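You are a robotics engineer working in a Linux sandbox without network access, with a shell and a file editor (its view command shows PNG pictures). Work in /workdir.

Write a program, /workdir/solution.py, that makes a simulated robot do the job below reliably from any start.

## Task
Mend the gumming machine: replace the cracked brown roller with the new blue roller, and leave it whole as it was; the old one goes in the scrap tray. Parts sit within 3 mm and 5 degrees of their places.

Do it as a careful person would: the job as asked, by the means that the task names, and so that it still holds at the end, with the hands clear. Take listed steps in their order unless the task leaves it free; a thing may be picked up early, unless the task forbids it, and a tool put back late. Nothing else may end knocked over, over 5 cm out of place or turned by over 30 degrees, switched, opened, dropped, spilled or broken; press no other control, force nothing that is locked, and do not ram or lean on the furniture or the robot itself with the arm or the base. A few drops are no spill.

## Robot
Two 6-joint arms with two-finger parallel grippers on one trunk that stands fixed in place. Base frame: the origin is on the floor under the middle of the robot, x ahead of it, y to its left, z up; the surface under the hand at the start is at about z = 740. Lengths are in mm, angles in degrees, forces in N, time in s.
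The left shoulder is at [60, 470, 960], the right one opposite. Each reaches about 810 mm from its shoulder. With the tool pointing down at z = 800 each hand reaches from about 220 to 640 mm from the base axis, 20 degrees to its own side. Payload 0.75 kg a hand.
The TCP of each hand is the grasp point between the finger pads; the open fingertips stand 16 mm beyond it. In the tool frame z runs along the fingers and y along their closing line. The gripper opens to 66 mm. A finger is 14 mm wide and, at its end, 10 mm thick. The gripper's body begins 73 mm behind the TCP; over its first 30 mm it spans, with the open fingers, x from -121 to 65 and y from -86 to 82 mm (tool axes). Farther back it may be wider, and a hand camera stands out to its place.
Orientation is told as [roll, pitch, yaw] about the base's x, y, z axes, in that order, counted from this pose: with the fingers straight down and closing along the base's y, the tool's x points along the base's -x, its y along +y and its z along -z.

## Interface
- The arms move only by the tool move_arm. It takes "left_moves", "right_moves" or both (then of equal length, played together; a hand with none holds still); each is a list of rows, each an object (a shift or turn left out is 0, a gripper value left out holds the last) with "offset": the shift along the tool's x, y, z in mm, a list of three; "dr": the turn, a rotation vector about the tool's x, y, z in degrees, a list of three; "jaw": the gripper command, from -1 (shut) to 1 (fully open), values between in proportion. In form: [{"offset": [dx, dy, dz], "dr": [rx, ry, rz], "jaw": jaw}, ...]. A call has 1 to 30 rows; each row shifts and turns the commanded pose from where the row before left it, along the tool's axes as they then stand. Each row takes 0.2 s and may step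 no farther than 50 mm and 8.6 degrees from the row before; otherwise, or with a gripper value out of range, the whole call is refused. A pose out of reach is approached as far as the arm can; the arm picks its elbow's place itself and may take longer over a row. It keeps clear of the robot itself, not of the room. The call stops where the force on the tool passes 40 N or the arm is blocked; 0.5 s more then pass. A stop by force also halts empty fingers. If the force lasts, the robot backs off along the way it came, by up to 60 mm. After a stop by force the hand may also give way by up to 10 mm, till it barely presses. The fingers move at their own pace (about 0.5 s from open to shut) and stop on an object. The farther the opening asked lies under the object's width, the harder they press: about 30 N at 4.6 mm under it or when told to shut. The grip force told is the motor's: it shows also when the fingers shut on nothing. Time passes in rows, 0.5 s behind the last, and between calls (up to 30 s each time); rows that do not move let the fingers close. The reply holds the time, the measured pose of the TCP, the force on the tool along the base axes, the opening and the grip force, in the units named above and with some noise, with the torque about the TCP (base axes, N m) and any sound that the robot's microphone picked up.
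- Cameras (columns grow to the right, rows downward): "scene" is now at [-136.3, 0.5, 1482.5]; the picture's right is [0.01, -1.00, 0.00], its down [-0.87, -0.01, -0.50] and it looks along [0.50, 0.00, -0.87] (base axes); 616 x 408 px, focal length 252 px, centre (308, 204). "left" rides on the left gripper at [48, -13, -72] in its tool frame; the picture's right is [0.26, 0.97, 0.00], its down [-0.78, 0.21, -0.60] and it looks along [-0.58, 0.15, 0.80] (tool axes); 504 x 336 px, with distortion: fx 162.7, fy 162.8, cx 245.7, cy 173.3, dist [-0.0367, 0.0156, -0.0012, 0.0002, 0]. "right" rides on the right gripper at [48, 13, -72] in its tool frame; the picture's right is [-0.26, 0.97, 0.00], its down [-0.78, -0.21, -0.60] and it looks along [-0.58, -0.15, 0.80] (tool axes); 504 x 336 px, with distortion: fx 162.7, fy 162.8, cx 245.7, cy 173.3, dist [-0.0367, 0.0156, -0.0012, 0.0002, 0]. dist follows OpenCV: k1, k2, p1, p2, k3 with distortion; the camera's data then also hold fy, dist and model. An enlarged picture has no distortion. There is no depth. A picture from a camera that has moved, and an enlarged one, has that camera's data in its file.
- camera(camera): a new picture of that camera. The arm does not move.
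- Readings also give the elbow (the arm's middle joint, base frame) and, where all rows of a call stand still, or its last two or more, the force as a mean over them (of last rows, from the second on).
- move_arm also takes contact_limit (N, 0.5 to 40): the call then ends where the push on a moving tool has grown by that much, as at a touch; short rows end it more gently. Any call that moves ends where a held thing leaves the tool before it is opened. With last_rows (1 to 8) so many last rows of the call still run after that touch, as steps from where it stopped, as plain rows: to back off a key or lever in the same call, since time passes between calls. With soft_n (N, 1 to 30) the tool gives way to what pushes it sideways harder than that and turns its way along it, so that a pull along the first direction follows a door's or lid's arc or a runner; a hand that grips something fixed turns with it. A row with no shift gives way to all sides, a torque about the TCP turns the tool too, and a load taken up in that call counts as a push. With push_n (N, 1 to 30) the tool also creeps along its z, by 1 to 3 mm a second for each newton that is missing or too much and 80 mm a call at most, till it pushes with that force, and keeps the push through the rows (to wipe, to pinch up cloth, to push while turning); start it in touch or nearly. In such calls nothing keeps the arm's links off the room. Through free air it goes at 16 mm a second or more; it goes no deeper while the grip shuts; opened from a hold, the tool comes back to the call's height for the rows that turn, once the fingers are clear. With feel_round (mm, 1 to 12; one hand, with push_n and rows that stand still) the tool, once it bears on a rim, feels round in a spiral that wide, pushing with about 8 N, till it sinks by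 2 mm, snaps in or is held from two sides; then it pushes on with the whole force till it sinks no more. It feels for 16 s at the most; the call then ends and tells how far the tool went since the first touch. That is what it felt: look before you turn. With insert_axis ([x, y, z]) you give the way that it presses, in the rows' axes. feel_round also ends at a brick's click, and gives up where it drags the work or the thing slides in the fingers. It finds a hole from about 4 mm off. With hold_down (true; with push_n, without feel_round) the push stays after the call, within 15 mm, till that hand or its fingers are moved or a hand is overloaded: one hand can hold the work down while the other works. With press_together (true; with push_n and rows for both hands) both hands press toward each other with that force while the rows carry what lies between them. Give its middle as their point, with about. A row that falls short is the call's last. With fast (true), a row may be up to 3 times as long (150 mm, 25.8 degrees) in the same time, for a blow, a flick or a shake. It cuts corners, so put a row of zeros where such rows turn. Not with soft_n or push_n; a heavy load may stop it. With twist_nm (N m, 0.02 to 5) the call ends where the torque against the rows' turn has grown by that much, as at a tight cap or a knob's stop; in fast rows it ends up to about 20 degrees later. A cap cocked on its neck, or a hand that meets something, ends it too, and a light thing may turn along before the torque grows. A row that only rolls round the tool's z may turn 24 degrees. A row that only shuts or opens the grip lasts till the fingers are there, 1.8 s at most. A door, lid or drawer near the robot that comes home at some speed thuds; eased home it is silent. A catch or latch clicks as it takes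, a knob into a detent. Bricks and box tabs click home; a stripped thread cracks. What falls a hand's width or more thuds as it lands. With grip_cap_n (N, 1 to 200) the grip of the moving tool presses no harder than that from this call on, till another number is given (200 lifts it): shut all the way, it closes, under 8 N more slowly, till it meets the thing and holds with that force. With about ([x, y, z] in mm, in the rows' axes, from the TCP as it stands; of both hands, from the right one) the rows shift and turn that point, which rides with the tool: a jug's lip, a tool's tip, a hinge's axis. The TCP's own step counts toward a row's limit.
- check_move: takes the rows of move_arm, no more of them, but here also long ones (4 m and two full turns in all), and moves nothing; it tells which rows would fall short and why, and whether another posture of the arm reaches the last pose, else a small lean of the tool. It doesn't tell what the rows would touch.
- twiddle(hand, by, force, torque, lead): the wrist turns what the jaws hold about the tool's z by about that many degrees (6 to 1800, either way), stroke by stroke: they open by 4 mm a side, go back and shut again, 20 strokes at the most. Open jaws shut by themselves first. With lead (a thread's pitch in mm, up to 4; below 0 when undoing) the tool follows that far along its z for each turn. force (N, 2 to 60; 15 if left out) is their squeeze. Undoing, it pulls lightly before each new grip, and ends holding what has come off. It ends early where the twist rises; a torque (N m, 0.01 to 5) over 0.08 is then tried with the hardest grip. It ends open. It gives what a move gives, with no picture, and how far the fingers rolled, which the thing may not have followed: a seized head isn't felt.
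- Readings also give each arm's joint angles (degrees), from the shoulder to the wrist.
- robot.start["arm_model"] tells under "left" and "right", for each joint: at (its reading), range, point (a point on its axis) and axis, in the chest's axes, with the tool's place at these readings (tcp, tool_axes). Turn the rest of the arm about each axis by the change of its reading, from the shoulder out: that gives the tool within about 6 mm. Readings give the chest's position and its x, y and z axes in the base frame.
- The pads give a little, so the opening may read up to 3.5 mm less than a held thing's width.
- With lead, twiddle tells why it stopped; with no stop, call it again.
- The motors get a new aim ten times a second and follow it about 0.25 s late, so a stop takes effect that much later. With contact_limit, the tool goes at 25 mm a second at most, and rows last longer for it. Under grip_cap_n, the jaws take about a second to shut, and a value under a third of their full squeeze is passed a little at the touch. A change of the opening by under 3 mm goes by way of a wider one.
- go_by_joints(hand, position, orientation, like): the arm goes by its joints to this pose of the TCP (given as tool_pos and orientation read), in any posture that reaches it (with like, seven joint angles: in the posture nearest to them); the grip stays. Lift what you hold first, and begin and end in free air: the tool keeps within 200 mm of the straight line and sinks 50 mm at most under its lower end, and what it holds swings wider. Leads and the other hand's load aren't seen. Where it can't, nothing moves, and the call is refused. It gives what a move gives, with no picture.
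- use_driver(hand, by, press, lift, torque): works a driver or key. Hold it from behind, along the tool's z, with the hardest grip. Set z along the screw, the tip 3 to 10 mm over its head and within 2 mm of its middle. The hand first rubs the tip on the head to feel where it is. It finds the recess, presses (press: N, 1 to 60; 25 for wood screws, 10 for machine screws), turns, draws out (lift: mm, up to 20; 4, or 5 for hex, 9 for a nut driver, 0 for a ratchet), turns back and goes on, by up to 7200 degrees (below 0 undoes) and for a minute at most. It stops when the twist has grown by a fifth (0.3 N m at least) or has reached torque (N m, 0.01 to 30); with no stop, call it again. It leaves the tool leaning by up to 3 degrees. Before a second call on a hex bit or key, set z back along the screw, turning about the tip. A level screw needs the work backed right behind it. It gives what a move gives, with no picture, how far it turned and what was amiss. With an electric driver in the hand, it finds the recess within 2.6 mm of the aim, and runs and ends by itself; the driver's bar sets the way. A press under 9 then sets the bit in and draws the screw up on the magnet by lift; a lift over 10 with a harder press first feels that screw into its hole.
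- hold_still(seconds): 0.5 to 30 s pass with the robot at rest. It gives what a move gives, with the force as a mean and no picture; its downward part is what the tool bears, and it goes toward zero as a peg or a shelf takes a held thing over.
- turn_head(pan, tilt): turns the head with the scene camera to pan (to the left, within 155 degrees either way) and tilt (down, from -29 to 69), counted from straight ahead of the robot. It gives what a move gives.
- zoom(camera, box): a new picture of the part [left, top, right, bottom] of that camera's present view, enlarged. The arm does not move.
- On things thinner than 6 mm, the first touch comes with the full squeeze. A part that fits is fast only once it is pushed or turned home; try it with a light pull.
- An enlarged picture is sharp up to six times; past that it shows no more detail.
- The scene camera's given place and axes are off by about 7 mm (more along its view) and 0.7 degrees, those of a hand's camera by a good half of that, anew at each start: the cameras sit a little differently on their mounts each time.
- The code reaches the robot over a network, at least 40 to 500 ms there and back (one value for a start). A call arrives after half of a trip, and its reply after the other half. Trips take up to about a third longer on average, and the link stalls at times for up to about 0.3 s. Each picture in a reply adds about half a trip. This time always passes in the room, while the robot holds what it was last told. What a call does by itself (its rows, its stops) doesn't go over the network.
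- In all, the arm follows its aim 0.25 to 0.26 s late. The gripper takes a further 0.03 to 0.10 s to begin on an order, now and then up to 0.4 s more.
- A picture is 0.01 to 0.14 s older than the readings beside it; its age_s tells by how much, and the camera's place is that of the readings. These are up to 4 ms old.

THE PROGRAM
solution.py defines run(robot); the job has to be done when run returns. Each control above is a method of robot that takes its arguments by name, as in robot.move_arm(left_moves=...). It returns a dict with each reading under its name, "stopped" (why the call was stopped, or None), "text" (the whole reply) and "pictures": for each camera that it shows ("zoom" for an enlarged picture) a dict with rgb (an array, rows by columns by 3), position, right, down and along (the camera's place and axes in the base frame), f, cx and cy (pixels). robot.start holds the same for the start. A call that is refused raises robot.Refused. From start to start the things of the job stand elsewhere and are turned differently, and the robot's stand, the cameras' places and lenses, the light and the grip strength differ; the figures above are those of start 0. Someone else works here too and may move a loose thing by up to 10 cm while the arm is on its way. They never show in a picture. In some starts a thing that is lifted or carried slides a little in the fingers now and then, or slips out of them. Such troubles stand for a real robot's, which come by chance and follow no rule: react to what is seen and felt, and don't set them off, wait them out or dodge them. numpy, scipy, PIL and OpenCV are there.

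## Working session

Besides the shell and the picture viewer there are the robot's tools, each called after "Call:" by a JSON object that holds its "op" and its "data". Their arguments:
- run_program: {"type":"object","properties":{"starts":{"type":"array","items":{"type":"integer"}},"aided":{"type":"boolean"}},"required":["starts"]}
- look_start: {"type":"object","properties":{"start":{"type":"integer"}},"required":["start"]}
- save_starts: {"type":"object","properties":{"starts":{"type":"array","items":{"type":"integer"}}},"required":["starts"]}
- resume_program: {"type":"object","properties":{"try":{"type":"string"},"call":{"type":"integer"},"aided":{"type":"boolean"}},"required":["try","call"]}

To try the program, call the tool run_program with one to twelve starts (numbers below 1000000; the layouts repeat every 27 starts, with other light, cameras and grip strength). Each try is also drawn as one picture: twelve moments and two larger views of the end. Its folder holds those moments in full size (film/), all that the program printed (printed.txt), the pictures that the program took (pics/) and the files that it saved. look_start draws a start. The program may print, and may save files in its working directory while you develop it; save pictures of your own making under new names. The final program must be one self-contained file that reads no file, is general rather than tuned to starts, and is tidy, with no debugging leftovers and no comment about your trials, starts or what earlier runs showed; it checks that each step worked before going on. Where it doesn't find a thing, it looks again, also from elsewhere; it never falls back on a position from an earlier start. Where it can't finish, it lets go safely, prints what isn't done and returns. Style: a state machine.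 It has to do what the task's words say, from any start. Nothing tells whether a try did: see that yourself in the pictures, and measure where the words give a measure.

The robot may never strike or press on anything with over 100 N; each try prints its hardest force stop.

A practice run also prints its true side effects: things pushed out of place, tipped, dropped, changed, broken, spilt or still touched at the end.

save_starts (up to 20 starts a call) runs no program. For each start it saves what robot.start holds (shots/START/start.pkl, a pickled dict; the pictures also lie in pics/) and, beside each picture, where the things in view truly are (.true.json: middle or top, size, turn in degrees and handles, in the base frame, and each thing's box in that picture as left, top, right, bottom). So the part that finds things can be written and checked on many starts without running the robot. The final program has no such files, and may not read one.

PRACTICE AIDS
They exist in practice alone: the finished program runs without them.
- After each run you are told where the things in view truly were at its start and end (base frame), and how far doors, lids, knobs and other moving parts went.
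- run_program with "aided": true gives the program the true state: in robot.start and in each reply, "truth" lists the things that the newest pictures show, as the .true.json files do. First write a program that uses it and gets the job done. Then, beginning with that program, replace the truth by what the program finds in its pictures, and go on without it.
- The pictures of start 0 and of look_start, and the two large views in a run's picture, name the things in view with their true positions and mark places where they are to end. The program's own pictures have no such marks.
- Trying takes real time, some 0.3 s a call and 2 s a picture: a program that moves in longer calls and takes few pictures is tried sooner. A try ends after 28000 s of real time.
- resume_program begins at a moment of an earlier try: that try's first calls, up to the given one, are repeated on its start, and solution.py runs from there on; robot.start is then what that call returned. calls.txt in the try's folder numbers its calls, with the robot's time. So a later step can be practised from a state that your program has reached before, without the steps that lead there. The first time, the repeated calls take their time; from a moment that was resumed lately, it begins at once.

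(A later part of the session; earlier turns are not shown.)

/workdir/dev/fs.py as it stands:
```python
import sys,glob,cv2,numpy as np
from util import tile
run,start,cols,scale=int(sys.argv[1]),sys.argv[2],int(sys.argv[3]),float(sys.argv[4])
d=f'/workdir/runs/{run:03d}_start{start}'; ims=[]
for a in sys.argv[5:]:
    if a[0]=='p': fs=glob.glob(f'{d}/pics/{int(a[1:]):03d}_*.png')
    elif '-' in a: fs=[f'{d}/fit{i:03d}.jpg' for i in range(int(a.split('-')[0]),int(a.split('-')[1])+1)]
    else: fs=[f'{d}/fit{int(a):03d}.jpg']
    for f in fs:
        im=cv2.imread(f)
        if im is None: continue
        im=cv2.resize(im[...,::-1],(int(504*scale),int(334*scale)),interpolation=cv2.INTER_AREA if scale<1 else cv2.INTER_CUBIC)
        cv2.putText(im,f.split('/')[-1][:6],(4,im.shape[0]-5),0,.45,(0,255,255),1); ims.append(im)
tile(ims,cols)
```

View /workdir/runs/022_start28/film.png

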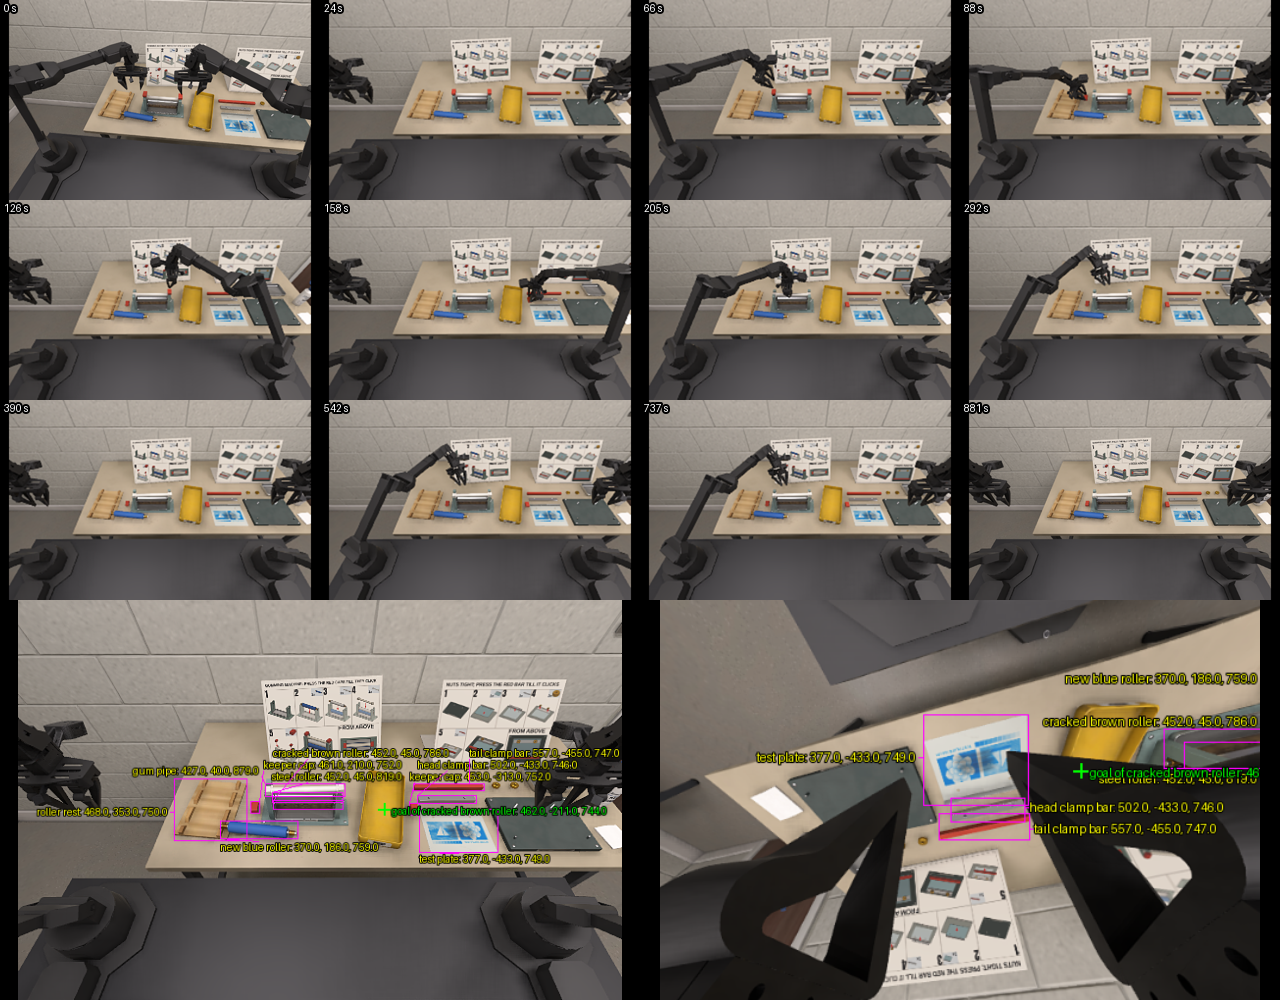

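```bash
cd /workdir/dev; grep -E "^(11[89]|12[0-6]) " /workdir/runs/022_start28/log.txt | grep -E "fit|pose" | cut -c1-170 | head -90; cat a48.py
```

```text
120   fit [44] tray sc 0.79 tra0.81/60 x [ 0.1 -0.   0. ]  0.4s
120   fit [45] rest sc 0.76 res0.77/153 x [ 0. -0.  0.] err[ -0.4  -0.2 -10.    0.1] 0.4s
120   fit [46] blue roller sc 0.60 blu0.69/13 bra0.64/7 x [0.  0.1 0. ] err[ 0.2  0.5 -0.2 -0.8] 0.3s
121   fit [47] pipe sc 0.49 pip0.50/93 x [-2.1 -5.1 -0.6  0.3 -5.   2.2] err[ 119.7  -14.5 -130.6    0.2] 0.4s
121   fit [48] pipe sc 0.50 pip0.51/86 x [-1.9 -5.2 -0.1 -0.1 -8.5  1.6] err[ 120.4  -14.6 -131.4   -1.1] tilt 53/0 0.3s
121   fit [49] pipe sc 0.60 pip0.61/73 x [-0.7 -4.9 -1.9 -1.5  2.4  0.1] err[ 119.9  -14.3 -130.8   -0.9] tilt 47/0 0.3s
121   fit [50] pipe sc 0.44 pip0.45/95 x [ 1.9 -4.9 -0.9 -1.8 -1.3 -0.3] err[ 120.9  -14.2 -131.9   -0.3] tilt 88/0 0.4s
121   fit [51] pipe sc 0.48 pip0.49/102 x [ -4.  -10.    0.4  -6.4  -0.8  -4.9] err[ 67.8 -21.9 -73.3  20.7] tilt 21/0 0.4s
121   fit [52] pipe sc 0.50 pip0.51/90 x [ -2.3 -16.7   2.2  -6.2   3.5   0.9] err[ 71.3 -26.6 -76.9  22.2] tilt 44/0 0.4s
121   fit [53] pipe sc 0.65 pip0.66/102 x [ 0.6  3.  -2.7 -1.4 -3.6 -1.6] err[ 64.1  -9.5 -69.7  25.8] tilt 47/0 0.4s
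121   fit [54] pipe sc 0.45 pip0.46/97 x [  0.4 -13.1  -3.    5.4  -1.9  -7. ] err[ 69.8 -23.5 -75.4  20.1] tilt 90/0 0.4s
121   fit [55] pipe sc 0.45 pip0.46/91 x [-2.8  0.7 -0.9 -2.4 -1.1 -0.1] err[ 64.2 -11.9 -69.6  12.8] tilt 13/0 0.4s
121   fit [56] pipe sc 0.59 pip0.61/67 x [-2.6 -1.7  0.6 -3.   3.9  1.6] err[ 65.3 -13.9 -70.8  12. ] tilt 42/0 0.3s
121   fit [57] pipe sc 0.62 pip0.64/76 x [-0.2  0.2 -2.6 -1.6  1.2 -1.2] err[ 65.  -11.9 -70.6  13.2] tilt 47/0 0.3s
121   fit [58] pipe sc 0.45 pip0.46/87 x [ 2.4  1.3 -1.4  0.  -0.2 -2.3] err[ 65.3 -10.6 -71.   12.8] tilt 89/0 0.3s
121   fit [59] pipe sc 0.59 pip0.60/78 x [-2.6  4.4 -1.3 -0.2  1.9  1.9] err[ 64.6  -7.6 -70.3  -0.1] 0.3s
121   fit [60] pipe sc 0.60 pip0.62/71 x [-2.8  4.4 -0.1 -0.1 -8.5  1.6] err[ 65.3  -7.7 -71.   -1.1] tilt 53/0 0.3s
121   fit [61] pipe sc 0.73 pip0.75/59 x [-0.6  4.4 -2.7 -1.5  2.5  0.4] err[ 64.8  -7.6 -70.5  -0.7] tilt 47/0 0.4s
121   fit [62] pipe sc 0.58 pip0.59/76 x [ 2.7  4.6 -1.3 -1.8 -6.1 -0.2] err[ 65.9  -7.5 -71.7  -0.3] tilt 83/0 0.3s
121   fit [63] pipe sc 0.51 pip0.52/91 x [-2.8  2.6 -1.   0.2 -2.4  2. ] err[ 65.   -9.2 -70.7 -15. ] tilt 15/0 0.3s
121   fit [64] pipe sc 0.52 pip0.53/97 x [ -2.6  -2.9  -1.1  -8.  -11.2   2.1] err[ 65.2 -15.2 -70.7 -22.3] tilt 60/0 0.3s
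121   fit [65] pipe sc 0.69 pip0.70/70 x [-0.   2.3 -2.7 -1.3  0.   0.2] err[ 65.7 -10.  -71.4 -15.9] tilt 47/0 0.3s
121   fit [66] pipe sc 0.54 pip0.55/88 x [ 2.2  3.  -1.6 -3.6 -1.7  1.9] err[ 66.2  -9.4 -71.9 -13.3] tilt 89/0 0.3s
121   fit [67] pipe sc 0.64 pip0.65/92 x [-2.1 -6.2 -1.5  0.9 38.8  5.1] err[ 62.4 -16.5 -67.5 -25.3] tilt 46/0 0.4s
121   fit [68] pipe sc 0.49 pip0.50/89 x [-2.5 -6.2 -0.6  5.6 -1.   1.4] err[ 62.9 -17.2 -68.  -24.7] tilt 48/0 0.4s
121   fit [69] pipe sc 0.63 pip0.65/94 x [-3.3 14.1 -3.2 -1.  -5.3  1. ] err[ 69.    1.1 -75.5 -28.6] tilt 47/0 0.4s
121   fit [70] pipe sc 0.48 pip0.49/99 x [ 2.8 -4.7 -0.7 -6.1 17.   2.7] err[ 63.9 -16.6 -69.2 -24. ] tilt 107/0 0.4s
121   fit [71] pipe sc 0.48 pip0.49/148 x [-2.4 -7.5  0.5 -0.2  1.8  1.8] err[ 23.6  -2.5 -25.5  -0.2] 0.4s
121   fit [72] pipe sc 0.47 pip0.48/132 x [-1.4 -7.5 -0.1  0.3 12.   1.5] err[ 25.1  -2.5 -27.   -0.6] tilt 32/0 0.4s
121   fit [73] pipe sc 0.47 pip0.48/113 x [-1.3 -7.2 -1.3 -1.5  2.2  0.6] err[ 24.1  -2.2 -26.   -0.5] tilt 47/0 0.4s
121   fit [74] pipe sc 0.48 pip0.48/153 x [ 1.7 -7.4 -0.3 -1.1  2.  -1. ] err[ 25.7  -2.4 -27.7  -0.9] tilt 92/0 0.4s
121   fit [75] pipe sc 0.49 pip0.50/93 x [-2.1 -5.1 -0.6  0.3 -5.   2.2] err[ 119.7  -14.5 -130.6    0.2] 0.4s
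121   fit [76] pipe sc 0.50 pip0.51/86 x [-1.9 -5.2 -0.1 -0.  -8.5  1.6] err[ 120.4  -14.6 -131.4   -1.1] tilt 53/0 0.4s
121   fit [77] pipe sc 0.60 pip0.61/73 x [-0.7 -4.9 -1.9 -1.5  2.4  0.1] err[ 119.9  -14.3 -130.8   -0.9] tilt 47/0 0.3s
121   fit [78] pipe sc 0.44 pip0.45/95 x [ 1.8 -4.9 -1.  -1.8 -1.6 -0.3] err[ 120.8  -14.2 -131.8   -0.3] tilt 88/0 0.3s
121   fit [79] pipe sc 0.47 pip0.48/108 x [-2.7 -5.  -0.9 -1.5  2.1  0.5] err[ 66.6 -16.9 -72.1  26.6] tilt 26/0 0.3s
121   fit [80] pipe sc 0.51 pip0.52/93 x [ -2.2 -19.1   1.9  -4.9  10.9   0.7] err[ 72.4 -28.2 -78.1  23.2] tilt 39/0 0.3s
121   fit [81] pipe sc 0.62 pip0.64/98 x [ 1.2  9.1 -2.8 -1.3 -3.5 -5.8] err[ 61.7  -4.4 -67.3  22.4] tilt 47/0 0.3s
121   fit [82] pipe sc 0.44 pip0.45/93 x [  0.5 -10.8  -3.    7.    1.8  -7.9] err[ 68.8 -21.7 -74.4  18.7] tilt 94/0 0.3s
121   fit [83] pipe sc 0.47 pip0.48/85 x [-2.8 -0.  -0.9 -1.5 -1.3  0.8] err[ 64.4 -12.6 -69.9  13.6] tilt 14/0 0.3s
121   fit [84] pipe sc 0.59 pip0.61/74 x [ -2.5  -3.1   0.3   0.1 -11.5   1.7] err[ 65.8 -15.1 -71.4  14. ] tilt 58/0 0.3s
121   fit [85] pipe sc 0.66 pip0.68/74 x [-0.5 -2.2 -2.6 -1.6  1.2 -1.3] err[ 65.5 -14.3 -71.   13.1] tilt 47/0 0.3s
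121   fit [86] pipe sc 0.47 pip0.48/89 x [ 1.8 -0.1 -2.   2.  -7.2 -4.8] err[ 65.1 -12.2 -70.7  10.5] tilt 83/0 0.3s
121   fit [87] pipe sc 0.58 pip0.60/78 x [-2.6  4.4 -1.3 -0.2  1.8  1.9] err[ 64.6  -7.6 -70.3  -0.1] 0.3s
121   fit [88] pipe sc 0.60 pip0.62/71 x [-2.8  4.4 -0.1 -0.1 -8.5  1.6] err[ 65.3  -7.7 -71.   -1.1] tilt 53/0 0.3s
121   fit [89] pipe sc 0.73 pip0.75/59 x [-0.5  4.4 -2.7 -1.5  2.5  0.4] err[ 64.9  -7.6 -70.6  -0.7] tilt 47/0 0.3s
121   fit [90] pipe sc 0.58 pip0.59/76 x [ 2.7  4.6 -1.3 -1.8 -6.1 -0.2] err[ 65.9  -7.5 -71.7  -0.3] tilt 83/0 0.4s
121   fit [91] pipe sc 0.51 pip0.52/92 x [-2.9  2.  -0.8  1.  -1.9  2.8] err[ 64.7  -9.6 -70.4 -14.1] tilt 15/0 0.3s
121   fit [92] pipe sc 0.52 pip0.53/97 x [ -2.6  -3.1  -0.9  -8.6 -11.2   2.1] err[ 65.  -15.3 -70.5 -22.7] tilt 60/0 0.3s
121   fit [93] pipe sc 0.69 pip0.70/70 x [-0.   2.2 -2.7 -1.3  0.   0.1] err[ 65.7 -10.  -71.4 -16. ] tilt 47/0 0.3s
121   fit [94] pipe sc 0.50 pip0.51/92 x [ 2.4  3.1 -1.4 -2.2 -2.3  0.5] err[ 66.3  -9.5 -72.1 -14.7] tilt 88/0 0.3s
121   fit [95] pipe sc 0.47 pip0.47/99 x [-3.2 -1.8 -0.7  6.1  6.6  9.8] err[ 63.4 -12.3 -68.8 -20.2] tilt 23/0 0.3s
121   fit [96] pipe sc 0.50 pip0.51/114 x [ -2.3 -11.7  -1.4   0.  -15.9   1. ] err[ 61.1 -22.  -65.9 -29.5] tilt 64/0 0.4s
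121   fit [97] pipe sc 0.63 pip0.65/94 x [-2.1  9.1 -3.  -0.9 -5.4  0.2] err[ 67.6  -3.5 -73.8 -29.3] tilt 47/0 0.4s
121   fit [98] pipe sc 0.49 pip0.50/99 x [ 2.6 -4.4 -0.9 -6.4 14.8  3. ] err[ 63.9 -16.1 -69.2 -23.7] tilt 106/0 0.3s
121   fit [99] pipe sc 0.49 pip0.50/140 x [-0.7 -7.8 -1.3  0.1 -5.4  2. ] err[ 25.3  -2.8 -27.3  -0. ] 0.3s
121   fit [100] pipe sc 0.50 pip0.50/127 x [-1.4 -7.6 -0.5  0.6 13.4  1.5] err[ 25.4  -2.6 -27.4  -0.5] tilt 31/0 0.3s
121   fit [101] pipe sc 0.49 pip0.50/114 x [ 0.6 -7.6 -1.4 -1.5  2.2 -0.1] err[ 25.4  -2.6 -27.4  -1. ] tilt 47/0 0.3s
121   fit [102] pipe sc 0.50 pip0.51/143 x [ 1.1 -7.5 -0.9 -1.1 -9.5 -1. ] err[ 25.1  -2.5 -27.1  -1. ] tilt 80/0 0.4s
121   fit [103] pipe sc 0.46 pip0.47/129 x [-0.2  0.8 -0.3  0.   0.7  0.1] err[ 36.4 -11.  -39.2  28.5] tilt 27/0 0.3s
121   fit [104] pipe sc 0.48 pip0.49/126 x [-0.4  0.  -0.   0.   9.3  0.1] err[ 36.7 -11.6 -39.5  28.5] tilt 44/0 0.3s
121   fit [105] pipe sc 0.70 pip0.71/108 x [-0.  -0.2 -0.4 -0.  -4.5 -0.1] err[ 36.8 -11.8 -39.6  28.3] tilt 47/0 0.3s
121   fit [106] pipe sc 0.44 pip0.45/125 x [ 0.3 -1.  -0.3 -0.1  4.5  0. ] err[ 37.2 -12.4 -40.   28.5] tilt 93/0 0.3s
121   fit [107] pipe sc 0.46 pip0.46/122 x [-1.  -2.1  0.3  0.1  0.4  0.2] err[ 37.2 -13.8 -39.9  28.6] tilt 27/0 0.3s
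121   fit [108] pipe sc 0.48 pip0.49/126 x [-0.4 -0.1 -0.   0.   9.4  0.1] err[ 36.8 -11.7 -39.5  28.5] tilt 43/0 0.3s
121   fit [109] pipe sc 0.70 pip0.71/108 x [-0.  -0.2 -0.4 -0.  -4.5 -0.1] err[ 36.8 -11.8 -39.6  28.3] tilt 47/0 0.3s
121   fit [110] pipe sc 0.46 pip0.47/120 x [ 0.1 -1.8 -0.4 -0.2 -3.   0.1] err[ 37.4 -13.2 -40.2  28.6] tilt 87/0 0.3s
121   fit [111] left cap sc 0.53 lef0.62/11 x [-0.1 -0.  -0. ] err[-0.4 -0.2  0.  -0.5] 0.2s
121   fit [112] right cap sc 0.56 rig0.65/11 x [-0.3  0.   0. ] err[-1.1 -0.3  0.  -0.3] 0.2s
121   pose brown roller [ 0.  0. 46.] 0.1 err[ 0. -0.  0.  0.]
121   pose steel roller [ 0.  0. 79.] 0.1 err[ 0. -0.  0.  0.]
121   pose tray [  10.4 -256.5   -0. ] 77.7 
121   pose rest [ 15.6 307.8  -0. ] -5.8 err[ -0.4  -0.2 -10.    0.1]
121   pose blue roller [-81.8 141.5  18.8] -6.7 err[ 0.2  0.5 -0.2 -0.8]
121   pose pipe [ 10.8 -16.8  99.4] 30.4 err[ 36.8 -11.8 -39.6  28.3] tilt 47/0
121   pose left cap [  8.6 164.8  12. ] 0.6 err[-0.4 -0.2  0.  -0.5]
121   pose right cap [  -0.1 -358.3   12. ] -0.2 err[-1.1 -0.3  0.  -0.3]
126   fit [113] pipe sc 0.66 mac0.78/141 pip0.16/65 bro0.73/24 ste0.87/69 bra0.59/9 x [ 0.4 -0.4 -0.5  0.2  0.7 -0.   1.7  0.1 -0.3  0.5 -1.4  1.5] err[ 37.4 -10.7 -40.7 
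126   fit [114] pipe sc 0.68 mac0.78/138 pip0.32/72 bro0.73/24 ste0.86/66 bra0.59/9 x [ 0.3 -0.2 -0.3  0.1  0.5 -0.   0.2 -1.9 -0.1 12.5 -2.3  2. ] err[ 37.7 -13.2 -40.7 
126   fit [115] pipe sc 0.67 mac0.78/138 pip0.26/70 bro0.73/24 ste0.85/69 bra0.59/9 x [ 0.5 -0.4 -0.4  0.2  0.8 -0.   2.3  0.4  0.3  0.6  2.1  0.3] err[ 38.  -10.1 -40.5 
126   fit [116] pipe sc 0.72 mac0.77/143 pip0.34/56 bro0.80/27 ste0.89/71 bra0.59/9 x [  0.1  -0.1  -0.2   0.1   0.2  -0.  -14.2   1.3  -7.   12.3  25.2  -1.6] err[ 23.9 
exec(open('off4.py').read())
import os
F=last_fits()
def replay_find(run,s,n,name):
    "find a part anew in the survey that ended at call n, with the close pictures which that survey took"
    D,W=state_at(run,s,n); was=W.poses.pop(name,None); M=inv(W.poses['machine'])
    Z_=[x for x in D['log'][:n] if x[0] in('zoom','camera')]; closes=[view_of(W,D['pic'](k)) for k in range(D['k'],len(Z_))]
    def snap(cam,pts,margin=1.25):
        ok=[v for v in closes if v.inside(v.pixels(apply(inv(W.camera('scene')),pts))).mean()>0.85]
        return max(ok or closes[:1],key=lambda v:v.f[0])
    W.snap=snap; del F[:]; r=W.find(name,D['wide'])
    best=sorted(F,key=lambda f:-f.count[name]*(f.support[name]-.3))[:4]
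    print(run,s,n,name,r,(M@W.poses[name])[:3,3] if r else '', 'tilt %.0f'%np.degrees(np.arccos(W.poses[name][2,2])) if r else '','was',None if was is None else (M@was)[:3,3],' | '.join('%.2f/%d brass %.2f/%d'%(f.support[name],f.count[name],f.support['brass'],f.count['brass']) for f in best),flush=True)
    return D,W
if __name__=='__main__':
  for a in [(20,42,162,'steel roller'),(20,43,47,'left cap'),(20,28,231,'brown roller'),(20,29,128,'pipe')]: replay_find(*a)
  for s in (31,33,39,36):
    L=open(f'/workdir/runs/020_start{s}/log.txt').read().split('\n'); name=None
    for l in L:
        m=re.match(r'\d+ INJECTED ([a-z ]+) \[',l)
        if m: name=m[1]
        m=name and re.match(r'(\d+)   pose '+name,l)
        if m: replay_find(20,s,int(m[1]),name); name=None
```

```bash
cd /workdir/dev; cat p4_vision.py
```

```text
# ---------------------------------------------------------------- pictures

def ramp(value, zero, one):
    return np.clip((value - zero) / (one - zero), 0, 1)


def tones(rgb):
    """Redness, yellowness and log brightness of colours that are given relative to the bench's."""
    log = np.log(np.maximum(rgb, 0) + 0.03)
    return log[..., 0] - log[..., 1], log[..., 1] - log[..., 2], log.mean(-1)


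def likeness(material, rgb):
    """How well colours (relative to the bench's) suit a material, from 0 to 1."""
    red, yellow, light = tones(rgb)
    lit = ramp(light, -1.7, -1.35)
    if material == 'red':
        return ramp(red, 0.35, 0.7) * ramp(yellow, 0.6, 0.4)
    if material == 'blue':
        return ramp(red, -0.2, -0.4) * ramp(yellow, -0.3, -0.5) * ramp(light, -2.2, -1.9)
    if material == 'green':
        return ramp(red, -0.085, -0.16) * ramp(yellow, -0.42, -0.3) * lit
    if material == 'yellow':
        return ramp(yellow, 0.5, 0.9) * ramp(light, -1.3, -1.0)
    if material == 'brass':
        return ramp(yellow, 0.2, 0.5) * ramp(red, 0.7, 0.5)
    if material == 'wood':
        return ramp(yellow, 0.08, 0.18) * ramp(yellow, 0.7, 0.5) * ramp(red, 0.5, 0.35) * lit
    if material == 'brown':
        return ramp(red + yellow, 0.0, 0.2) * ramp(light, -0.35, -0.6) * ramp(red, 0.7, 0.5) * ramp(yellow, 0.9, 0.7)
    if material == 'black':
        return ramp(light, -0.95, -1.3) * ramp(np.hypot(red + 0.05, yellow + 0.1), 0.3, 0.18)
    pale = ramp(np.hypot(red + 0.04, yellow + 0.06), 0.3, 0.15)
    if material == 'white':
        return pale * ramp(red + yellow, 0.02, -0.13) * ramp(red, -0.19, -0.13) * ramp(light, -1.3, -0.9)
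    return pale * lit


class View:
    """A picture with its lens, its colours taken relative to the bench's."""

    def __init__(self, picture, camera, bench):
        self.camera = camera
        rgb = picture['rgb'] / np.asarray(bench)
        blue = rgb[..., 2]
        glare = (ramp(rgb.min(2), 0.9, 1.0) * ramp(blue / rgb.max(2).clip(0.1), 0.85, 0.95) * ramp(blue, 1.1, 1.25))[..., None]
        self.rgb = ((1 - glare) * rgb + glare * rgb[..., 2:] * (0.84, 0.9, 1)).astype(np.float32)
        self.size = np.array(self.rgb.shape[1::-1])
        self.f = np.array([picture['f'], picture.get('fy', picture['f'])])
        self.centre = np.array([picture['cx'], picture['cy']]) - 0.5
        self.dist = picture.get('dist', np.zeros(5))
        u, _, vt = np.linalg.svd(np.c_[picture['right'], picture['down'], picture['along']])
        self.told = pose(picture['position'], u @ vt)

    def pixels(self, points):
        """Where points in the camera's frame show."""
        depth = np.maximum(points[..., 2], 1.0)
        x, y = points[..., 0] / depth, points[..., 1] / depth
        if np.any(self.dist):
            k1, k2, p1, p2 = self.dist[:4]
            r2 = np.minimum(x * x + y * y, 4.0)
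            gain = 1 + k1 * r2 + k2 * r2 * r2
            x, y = x * gain + 2 * p1 * x * y + p2 * (r2 + 2 * x * x), y * gain + p1 * (r2 + 2 * y * y) + 2 * p2 * x * y
        return np.stack([x, y], -1) * self.f + self.centre

    def inside(self, pixels, margin=3):
        return np.all((pixels >= margin) & (pixels <= self.size - 1 - margin), -1)


def sample(image, pixels):
    """The image's values at an array of pixel places."""
    spots = pixels.reshape(-1, 2).astype(np.float32)
    padded = np.zeros((-(-len(spots) // 1024) * 1024, 2), np.float32)
    padded[:len(spots)] = spots
    values = cv2.remap(image, padded.reshape(-1, 1024, 2), None, cv2.INTER_LINEAR, borderMode=cv2.BORDER_REPLICATE)
    return values.reshape(len(padded), -1)[:len(spots)].reshape(pixels.shape[:-1] + image.shape[2:])


# ---------------------------------------------------------------- fitting models to pictures

COLOURED = ('red', 'blue', 'green', 'yellow', 'brass', 'wood', 'brown', 'black')


class Edges:
    """The edge points of some shapes that a view should show, and how they move with a fit's unknowns."""

    def __init__(self, view, shapes, fitted, frames, nudged):
        self.view = view
        to_camera = inv(frames[view.camera])
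        found = []
        for name in fitted:
            shape, T = shapes[name], to_camera @ frames[name]
            index, point, outward, rim = shape.outline(inv(T)[:3, 3])
            place = apply(T, point)
            keep = (place[:, 2] > 15) & view.inside(view.pixels(place))
            index, point, place = index[keep], point[keep], place[keep]
            rates = [(apply(inv(other[view.camera]) @ other[name], point) - place) / 1e-3 for other in nudged]
            found.append((place, outward[keep] @ T[:3, :3].T, shape.tangent[index] @ T[:3, :3].T, rim[keep],
                          shape.material[index], shape.length[index], np.full(len(index), name, 'U16'),
                          np.stack(rates, -1)))
        place, outward, tangent, rim, material, length, owner, rate = map(np.concatenate, zip(*found))
        gap = outward * np.maximum(place[:, 2:] / view.f[0], 0.8)
        rays = np.vstack([place - gap, place + gap])
        reach, seen = np.full(len(rays), np.inf), np.full(len(rays), '', 'U8')
        for name, shape in shapes.items():
            T = inv(frames[name]) @ frames[view.camera]
            t, what = shape.hits(T[:3, 3], rays @ T[:3, :3].T)
            seen = np.where(t < reach, what, seen)
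            reach = np.minimum(t, reach)
        ahead = ((1 - reach) * np.linalg.norm(rays, axis=1)).reshape(2, -1)
        within, beyond = seen.reshape(2, -1)
        keep = (within == material) & (ahead[0] < 7) & (ahead[1] < 3)
        keep &= ~(rim & (beyond == material) & (ahead[1] > -4))
        pixel = view.pixels(place)
        run = (view.pixels(place + 0.1 * tangent) - pixel) * 10 * length[:, None]
        keep &= np.linalg.norm(run, axis=1) > 0.7
        normal = unit(run) @ [[0, 1], [-1, 0]]
        normal *= np.where(np.sum((view.pixels(place + 0.1 * outward) - pixel) * normal, 1) < 0, -1, 1)[:, None]
        self.place, self.rate, self.pixel = place[keep], rate[keep], pixel[keep]
        self.normal, self.run = normal[keep], run[keep]
        self.material, self.beyond, self.owner = material[keep], beyond[keep], owner[keep]
        self.weight = np.clip(np.linalg.norm(self.run, axis=1) / 6, 0.2, 1)
        self.contrasted = (self.material != self.beyond) & np.isin(self.material, (*COLOURED, 'white'))
        moved = view.pixels(self.place[:, None] + 1e-3 * self.rate.transpose(0, 2, 1)) - self.pixel[:, None]
        self.slope = np.einsum('nkc,nc->nk', moved, self.normal) / 1e-3
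        self.spread = np.linalg.norm(moved, axis=2) / 1e-3

    def rough_scores(self, changes, blur):
        """For each change of the unknowns: how well coloured outlines meet the picture, blurred by so many pixels."""
        scores = np.zeros(len(changes))
        for material in set(self.material[self.contrasted]):
            index = np.flatnonzero(self.contrasted & (self.material == material))
            index = index[::-(-len(index) // 150)]
            share = self.weight[self.contrasted & (self.material == material)].sum() ** 0.5
            pixel = self.view.pixels(self.place[index] + np.einsum('nck,pk->pnc', self.rate[index], changes))
            chance = cv2.GaussianBlur(likeness(material, self.view.rgb).astype(np.float32), (0, 0), blur * 0.6)
            gap = self.normal[index] * blur
            gain = (sample(chance, pixel - gap) - sample(chance, pixel + gap)) * self.view.inside(pixel, 0)
            scores += gain @ self.weight[index] * share / self.weight[index].sum()
        return scores

    def evidence(self, reach):
        """Offsets along each point's normal, in pixels, and how much like its edge the picture looks at each."""
        pitch = np.maximum(reach / 20, 0.5)[:, None]
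        offsets = np.arange(-26, 27) * pitch
        line = self.pixel[:, None] + offsets[..., None] * self.normal[:, None]
        run = self.run * np.minimum(1, 12 / np.linalg.norm(self.run, axis=1, keepdims=True))
        colour = sum(sample(self.view.rgb, line + share * run[:, None]) for share in (-0.4, -0.2, 0, 0.2, 0.4)) / 5
        rise = ndimage.gaussian_filter1d(colour, 1.5, axis=1, order=1)
        level = ndimage.gaussian_filter1d(colour.mean(2), 4, axis=1) + 0.3
        contrast = np.linalg.norm(rise, axis=2) * 5 / level
        inner, outer = np.roll(colour, 4, 1), np.roll(colour, -4, 1)
        suits = np.ones_like(contrast)
        for material in set(self.material):
            rows = self.material == material
            within = likeness(material, inner[rows])
            without = likeness(material, outer[rows])
            same = (self.beyond[rows] == material)[:, None]
            if material in COLOURED:
                suits[rows] = np.where(same, 0.5 * within * without, np.clip(1.5 * (within - without), 0, 1))
            elif material == 'white':
                suits[rows] = 0.4 * likeness('metal', inner[rows]) + 0.6 * np.clip(1.5 * (within - without), 0, 1)
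            else:
                suits[rows] = 0.7 * within
            if material != 'black':
                suits[rows] *= 1 - 0.8 * likeness('black', outer[rows])
        for material in set(self.beyond) & set(COLOURED):
            rows = (self.beyond == material) & (self.material != material)
            suits[rows] *= 0.4 + 0.6 * likeness(material, outer[rows])
        valid = self.view.inside(line, 2) & (np.abs(offsets) <= np.maximum(reach, 2)[:, None])
        self.hidden = (self.material != 'black') & (likeness('black', inner[:, 26]) > 0.5)
        return offsets, contrast * valid, contrast / (contrast + 0.12) * suits * valid

    def matches(self, reach):
        """The best edge near each point: its offset in pixels and its quality."""
        offsets, contrast, score = self.evidence(reach)
        left, right = np.roll(contrast, 1, 1), np.roll(contrast, -1, 1)
        peak = (contrast >= left) & (contrast > right) & (left > 0) & (right > 0)
        near = np.exp(-0.5 * (offsets / np.maximum(0.6 * reach, 1.5)[:, None]) ** 2)
        best = np.argmax(score * peak * near, 1)
        at = np.arange(len(best)), best
        shift = 0.5 * (left[at] - right[at]) / np.minimum(left[at] - 2 * contrast[at] + right[at], -1e-9)
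        return offsets[at] + np.clip(shift, -0.5, 0.5) * (offsets[:, 1] - offsets[:, 0]), (score * peak)[at]


class Fit:
    """Fits unknowns x (each with a prior spread about 0) so that the shapes meet the views.
    place(x) gives the pose of each shape and each camera by name; shapes that aren't fitted only hide others.
    For each shape and each material, count tells how much edge should show, and support which share of it does."""

    def __init__(self, views, shapes, fitted, place, spread, rough=True, seed=0):
        self.views, self.shapes, self.fitted = views, shapes, fitted
        self.spread = np.asarray(spread, float)
        self.place = lambda u: place(u * self.spread)
        self.u = np.zeros(len(self.spread))
        self.random = np.random.default_rng(seed)
        scatter = np.eye(len(self.u))
        if rough:
            scatter = self.search_colours(scatter)
        self.search_edges(scatter)
        self.refine()
        self.x = self.u * self.spread
        self.frames = place(self.x)
        self.score = sum(self.support[name] * self.count[name] for name in fitted) / (sum(self.count[name] for name in fitted) + 2)

    def merit(self, name):
        """How much of the views a shape explains, less what it claims in vain."""
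        return self.count[name] * (self.support[name] - 0.3)

    def edges(self):
        frames = self.place(self.u)
        nudged = [self.place(self.u + 1e-3 * d) for d in np.eye(len(self.u))]
        sets = [Edges(view, self.shapes, self.fitted, frames, nudged) for view in self.views]
        return [e for e in sets if len(e.pixel)]

    def anneal(self, score, scatter, mean, count=400):
        """One round of a random search: the mean and scatter of the best changes tried."""
        tried = mean + self.random.standard_normal((count, len(self.u))) @ scatter.T
        tried[0] = mean
        value = score(tried)
        value -= 0.01 * np.ptp(value) * np.sum((self.u + tried) ** 2, 1) / np.sqrt(len(self.u))
        best = tried[np.argsort(-value)[:count // 12]]
        centre = np.average(best, 0, np.linspace(1, 0.1, len(best)))
        return centre, np.linalg.cholesky(0.65 * np.cov(best.T).reshape(len(mean), -1) + 0.35 * scatter @ scatter.T)

    def search_colours(self, scatter):
        scatter = scatter * 1.3
        for _ in range(3):
            sets, mean = self.edges(), np.zeros(len(self.u))
            for _ in range(4):
                blurs = [np.clip(0.6 * np.median(np.linalg.norm(e.slope @ scatter, axis=1)), 1.5, 14) for e in sets]
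                mean, scatter = self.anneal(
                    lambda tried: sum((e.rough_scores(tried, b) for e, b in zip(sets, blurs)), np.zeros(len(tried))),
                    scatter, mean)
            self.u = self.u + mean
        return np.linalg.cholesky(2 * scatter @ scatter.T + 0.01 * np.eye(len(self.u)))

    def search_edges(self, scatter):
        sets, mean = self.edges(), np.zeros(len(self.u))
        if not sets:
            return
        slope, weight = np.vstack([e.slope for e in sets]), np.concatenate([e.weight for e in sets])
        reach = np.clip(3 * np.linalg.norm(slope @ scatter, axis=1), 4, 40)
        parts = np.split(reach, np.cumsum([len(e.pixel) for e in sets])[:-1])
        offsets, _, table = map(np.vstack, zip(*[e.evidence(r) for e, r in zip(sets, parts)]))
        pitch, rows = offsets[:, 1] - offsets[:, 0], np.arange(len(table))
        for blur in (4, 4, 3, 3, 2, 2, 1.5, 1.5, 1, 1, 1, 1):
            soft = ndimage.gaussian_filter1d(table, blur, axis=1, mode='constant')

            def score(tried):
                return soft[rows, np.clip(np.rint(tried @ slope.T / pitch).astype(int) + 26, 0, 52)] @ weight
            mean, scatter = self.anneal(score, scatter, mean)
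        self.u = self.u + mean

    def refine(self):
        self.information = np.eye(len(self.u))
        self.support, self.count = defaultdict(float), defaultdict(float)
        for width in (8, 5, 3.5):
            sets = self.sets = self.edges()
            if not sets:
                return
            offset, quality = map(np.concatenate, zip(*[e.matches(np.full(len(e.pixel), width)) for e in sets]))
            slope, weight = np.vstack([e.slope for e in sets]), np.concatenate([e.weight for e in sets])
            noise = np.concatenate([np.hypot(0.6, 0.25 * e.view.f[0] / e.place[:, 2]) for e in sets])
            change = np.zeros(len(self.u))
            for scale in (width / 2, width / 3, 1.2, 1, 1):
                miss = (offset - slope @ change) / noise
                trust = weight * quality / (1 + (miss / scale) ** 2) ** 2 / noise ** 2 / 2
                self.information = slope.T @ (slope * trust[:, None]) + np.eye(len(self.u))
                change = np.linalg.solve(self.information, slope.T @ (trust * offset) - self.u)
            self.u = self.u + change
        self.miss, self.quality = offset - slope @ change, quality
        met = ramp(quality, 0.05, 0.3) * ramp(np.abs(self.miss) / noise, 3, 1.5)
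        shown = weight * ~np.concatenate([e.hidden for e in sets])
        for labels in (np.concatenate([e.owner for e in sets]), np.concatenate([e.material for e in sets])):
            for label in set(labels):
                self.count[label] = float(shown[labels == label].sum())
                self.support[label] = float((met * shown)[labels == label].sum() / (self.count[label] + 2))
```

```bash
cd /workdir/dev; python fs.py 22 28 3 0.85 61 53 105 71 113 116; grep -E "^(12[0-9]|13[01]) " /workdir/runs/022_start28/log.txt | grep -E "fit \[1(1[3-9]|2)" | cut -c1-230; cat off4.py off2.py
```

```text
126   fit [113] pipe sc 0.66 mac0.78/141 pip0.16/65 bro0.73/24 ste0.87/69 bra0.59/9 x [ 0.4 -0.4 -0.5  0.2  0.7 -0.   1.7  0.1 -0.3  0.5 -1.4  1.5] err[ 37.4 -10.7 -40.7  29.3] tilt 46/0 1.1s
126   fit [114] pipe sc 0.68 mac0.78/138 pip0.32/72 bro0.73/24 ste0.86/66 bra0.59/9 x [ 0.3 -0.2 -0.3  0.1  0.5 -0.   0.2 -1.9 -0.1 12.5 -2.3  2. ] err[ 37.7 -13.2 -40.7  20.2] tilt 54/0 1.1s
126   fit [115] pipe sc 0.67 mac0.78/138 pip0.26/70 bro0.73/24 ste0.85/69 bra0.59/9 x [ 0.5 -0.4 -0.4  0.2  0.8 -0.   2.3  0.4  0.3  0.6  2.1  0.3] err[ 38.  -10.1 -40.5  28.1] tilt 49/0 1.1s
126   fit [116] pipe sc 0.72 mac0.77/143 pip0.34/56 bro0.80/27 ste0.89/71 bra0.59/9 x [  0.1  -0.1  -0.2   0.1   0.2  -0.  -14.2   1.3  -7.   12.3  25.2  -1.6] err[ 23.9 -20.1 -35.5  15.5] tilt 75/0 1.1s
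131   fit [117] pipe sc 0.65 mac0.68/110 pip0.39/48 bro0.59/30 ste0.81/75 bra0.08/5 x [-0.2  0.2 -0.3  0.1  0.   0.1 -1.6 -1.4  0.3  0.5  0.8  2.3] err[ 24.3 -22.1 -34.9  15.8] tilt 76/0 0.8s
131   fit [118] pipe sc 0.68 mac0.73/116 pip0.52/38 bro0.59/31 ste0.77/52 bra0.19/5 x [-0.2  0.2 -0.2 -0.3 -0.   0.1 -1.8 -5.6  7.5 15.2  7.5  4.2] err[ 32.2 -24.7 -35.2  -2.4] tilt 90/0 0.8s
exec(open('/workdir/dev/off3.py').read())
import re
def state_at(run,s,n):
    "world as it was at the survey that ended at call n"
    D=load_run(run,s); L=[L for L in D['looks'] if L['n']<=n][-1]; W=restore(D,L)
    for h in W.hands.values(): h.read=pose((240,-h.sign*470,1060),POINTING_DOWN); h.held=None
    W.bench,W.clutter=D['maps'][0][1],D['maps'][0][2].astype(np.float32)
    M=W.poses['machine']
    for line in open(f'/workdir/runs/{run:03d}_start{s}/log.txt'):
        m=re.match(r'(\d+)   pose ([a-z ]+) \[(.*?)\] (\S+)',line)
        if m and int(m[1])==n: W.poses[m[2]]=flat(*apply(M,np.array(m[3].split(),float)),float(m[4]))
    Z_=[x for x in D['log'][:n] if x[0] in('zoom','camera')]; k=len(Z_)
    while Z_[k-1][1]['camera']!='scene' or Z_[k-1][1]['box'][2]-Z_[k-1][1]['box'][0]<300: k-=1
    D['k']=k-1; D['wide']=view_of(W,D['pic'](k-1)); return D,W
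def show_map(W,H=None):
    H=np.maximum(W.clutter,height_map(W.poses.items())) if H is None else H
    im=np.zeros(H.shape+(3,),np.uint8); im[W.bench>0]=(90,80,60); im[H>0]=(60,160,60); im[W.clutter>0]=(200,60,60); im[W.clutter>100]=(255,150,150)
    return cv2.resize(im[::-1,::-1],None,fx=1.2,fy=1.2,interpolation=cv2.INTER_NEAREST)
import sys,pickle,glob,numpy as np,cv2
from util import *
for f in ('p1_geometry','p2_shapes','p3_models','p4_vision','p5_arm','p6_hand','p7_world','p8_plan'): exec(open(f'/workdir/dev/{f}.py').read(),globals())
np.set_printoptions(precision=1,suppress=True,linewidth=200)
class Fake:
    def __init__(s,start): s.start=pickle.load(open(f'/workdir/shots/{start%27}/start.pkl','rb')); s.queue=[]
    def zoom(s,**k): return {'pictures':{'zoom':s.queue.pop(0)}}
def world_of(run,start):
    "World with machine found, from the first pictures of a run"
    P=pics(run,start); r=Fake(start); hands={s:Hand(r,s) for s in ('left','right')}
    for h in hands.values(): h.read=pose((240,-h.sign*470,1060),POINTING_DOWN)
    W=World(r,hands); i=[k for k,p in enumerate(P) if 'scene' in p['file']][-1]
    W.lens=View(P[i],'scene',1); r.queue=P[i+1:i+3]
    assert W.find_machine()
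    return W,P
def view_of(W,p,cam='scene'): return View(p,cam,W.bench_colour(cam,p))
```

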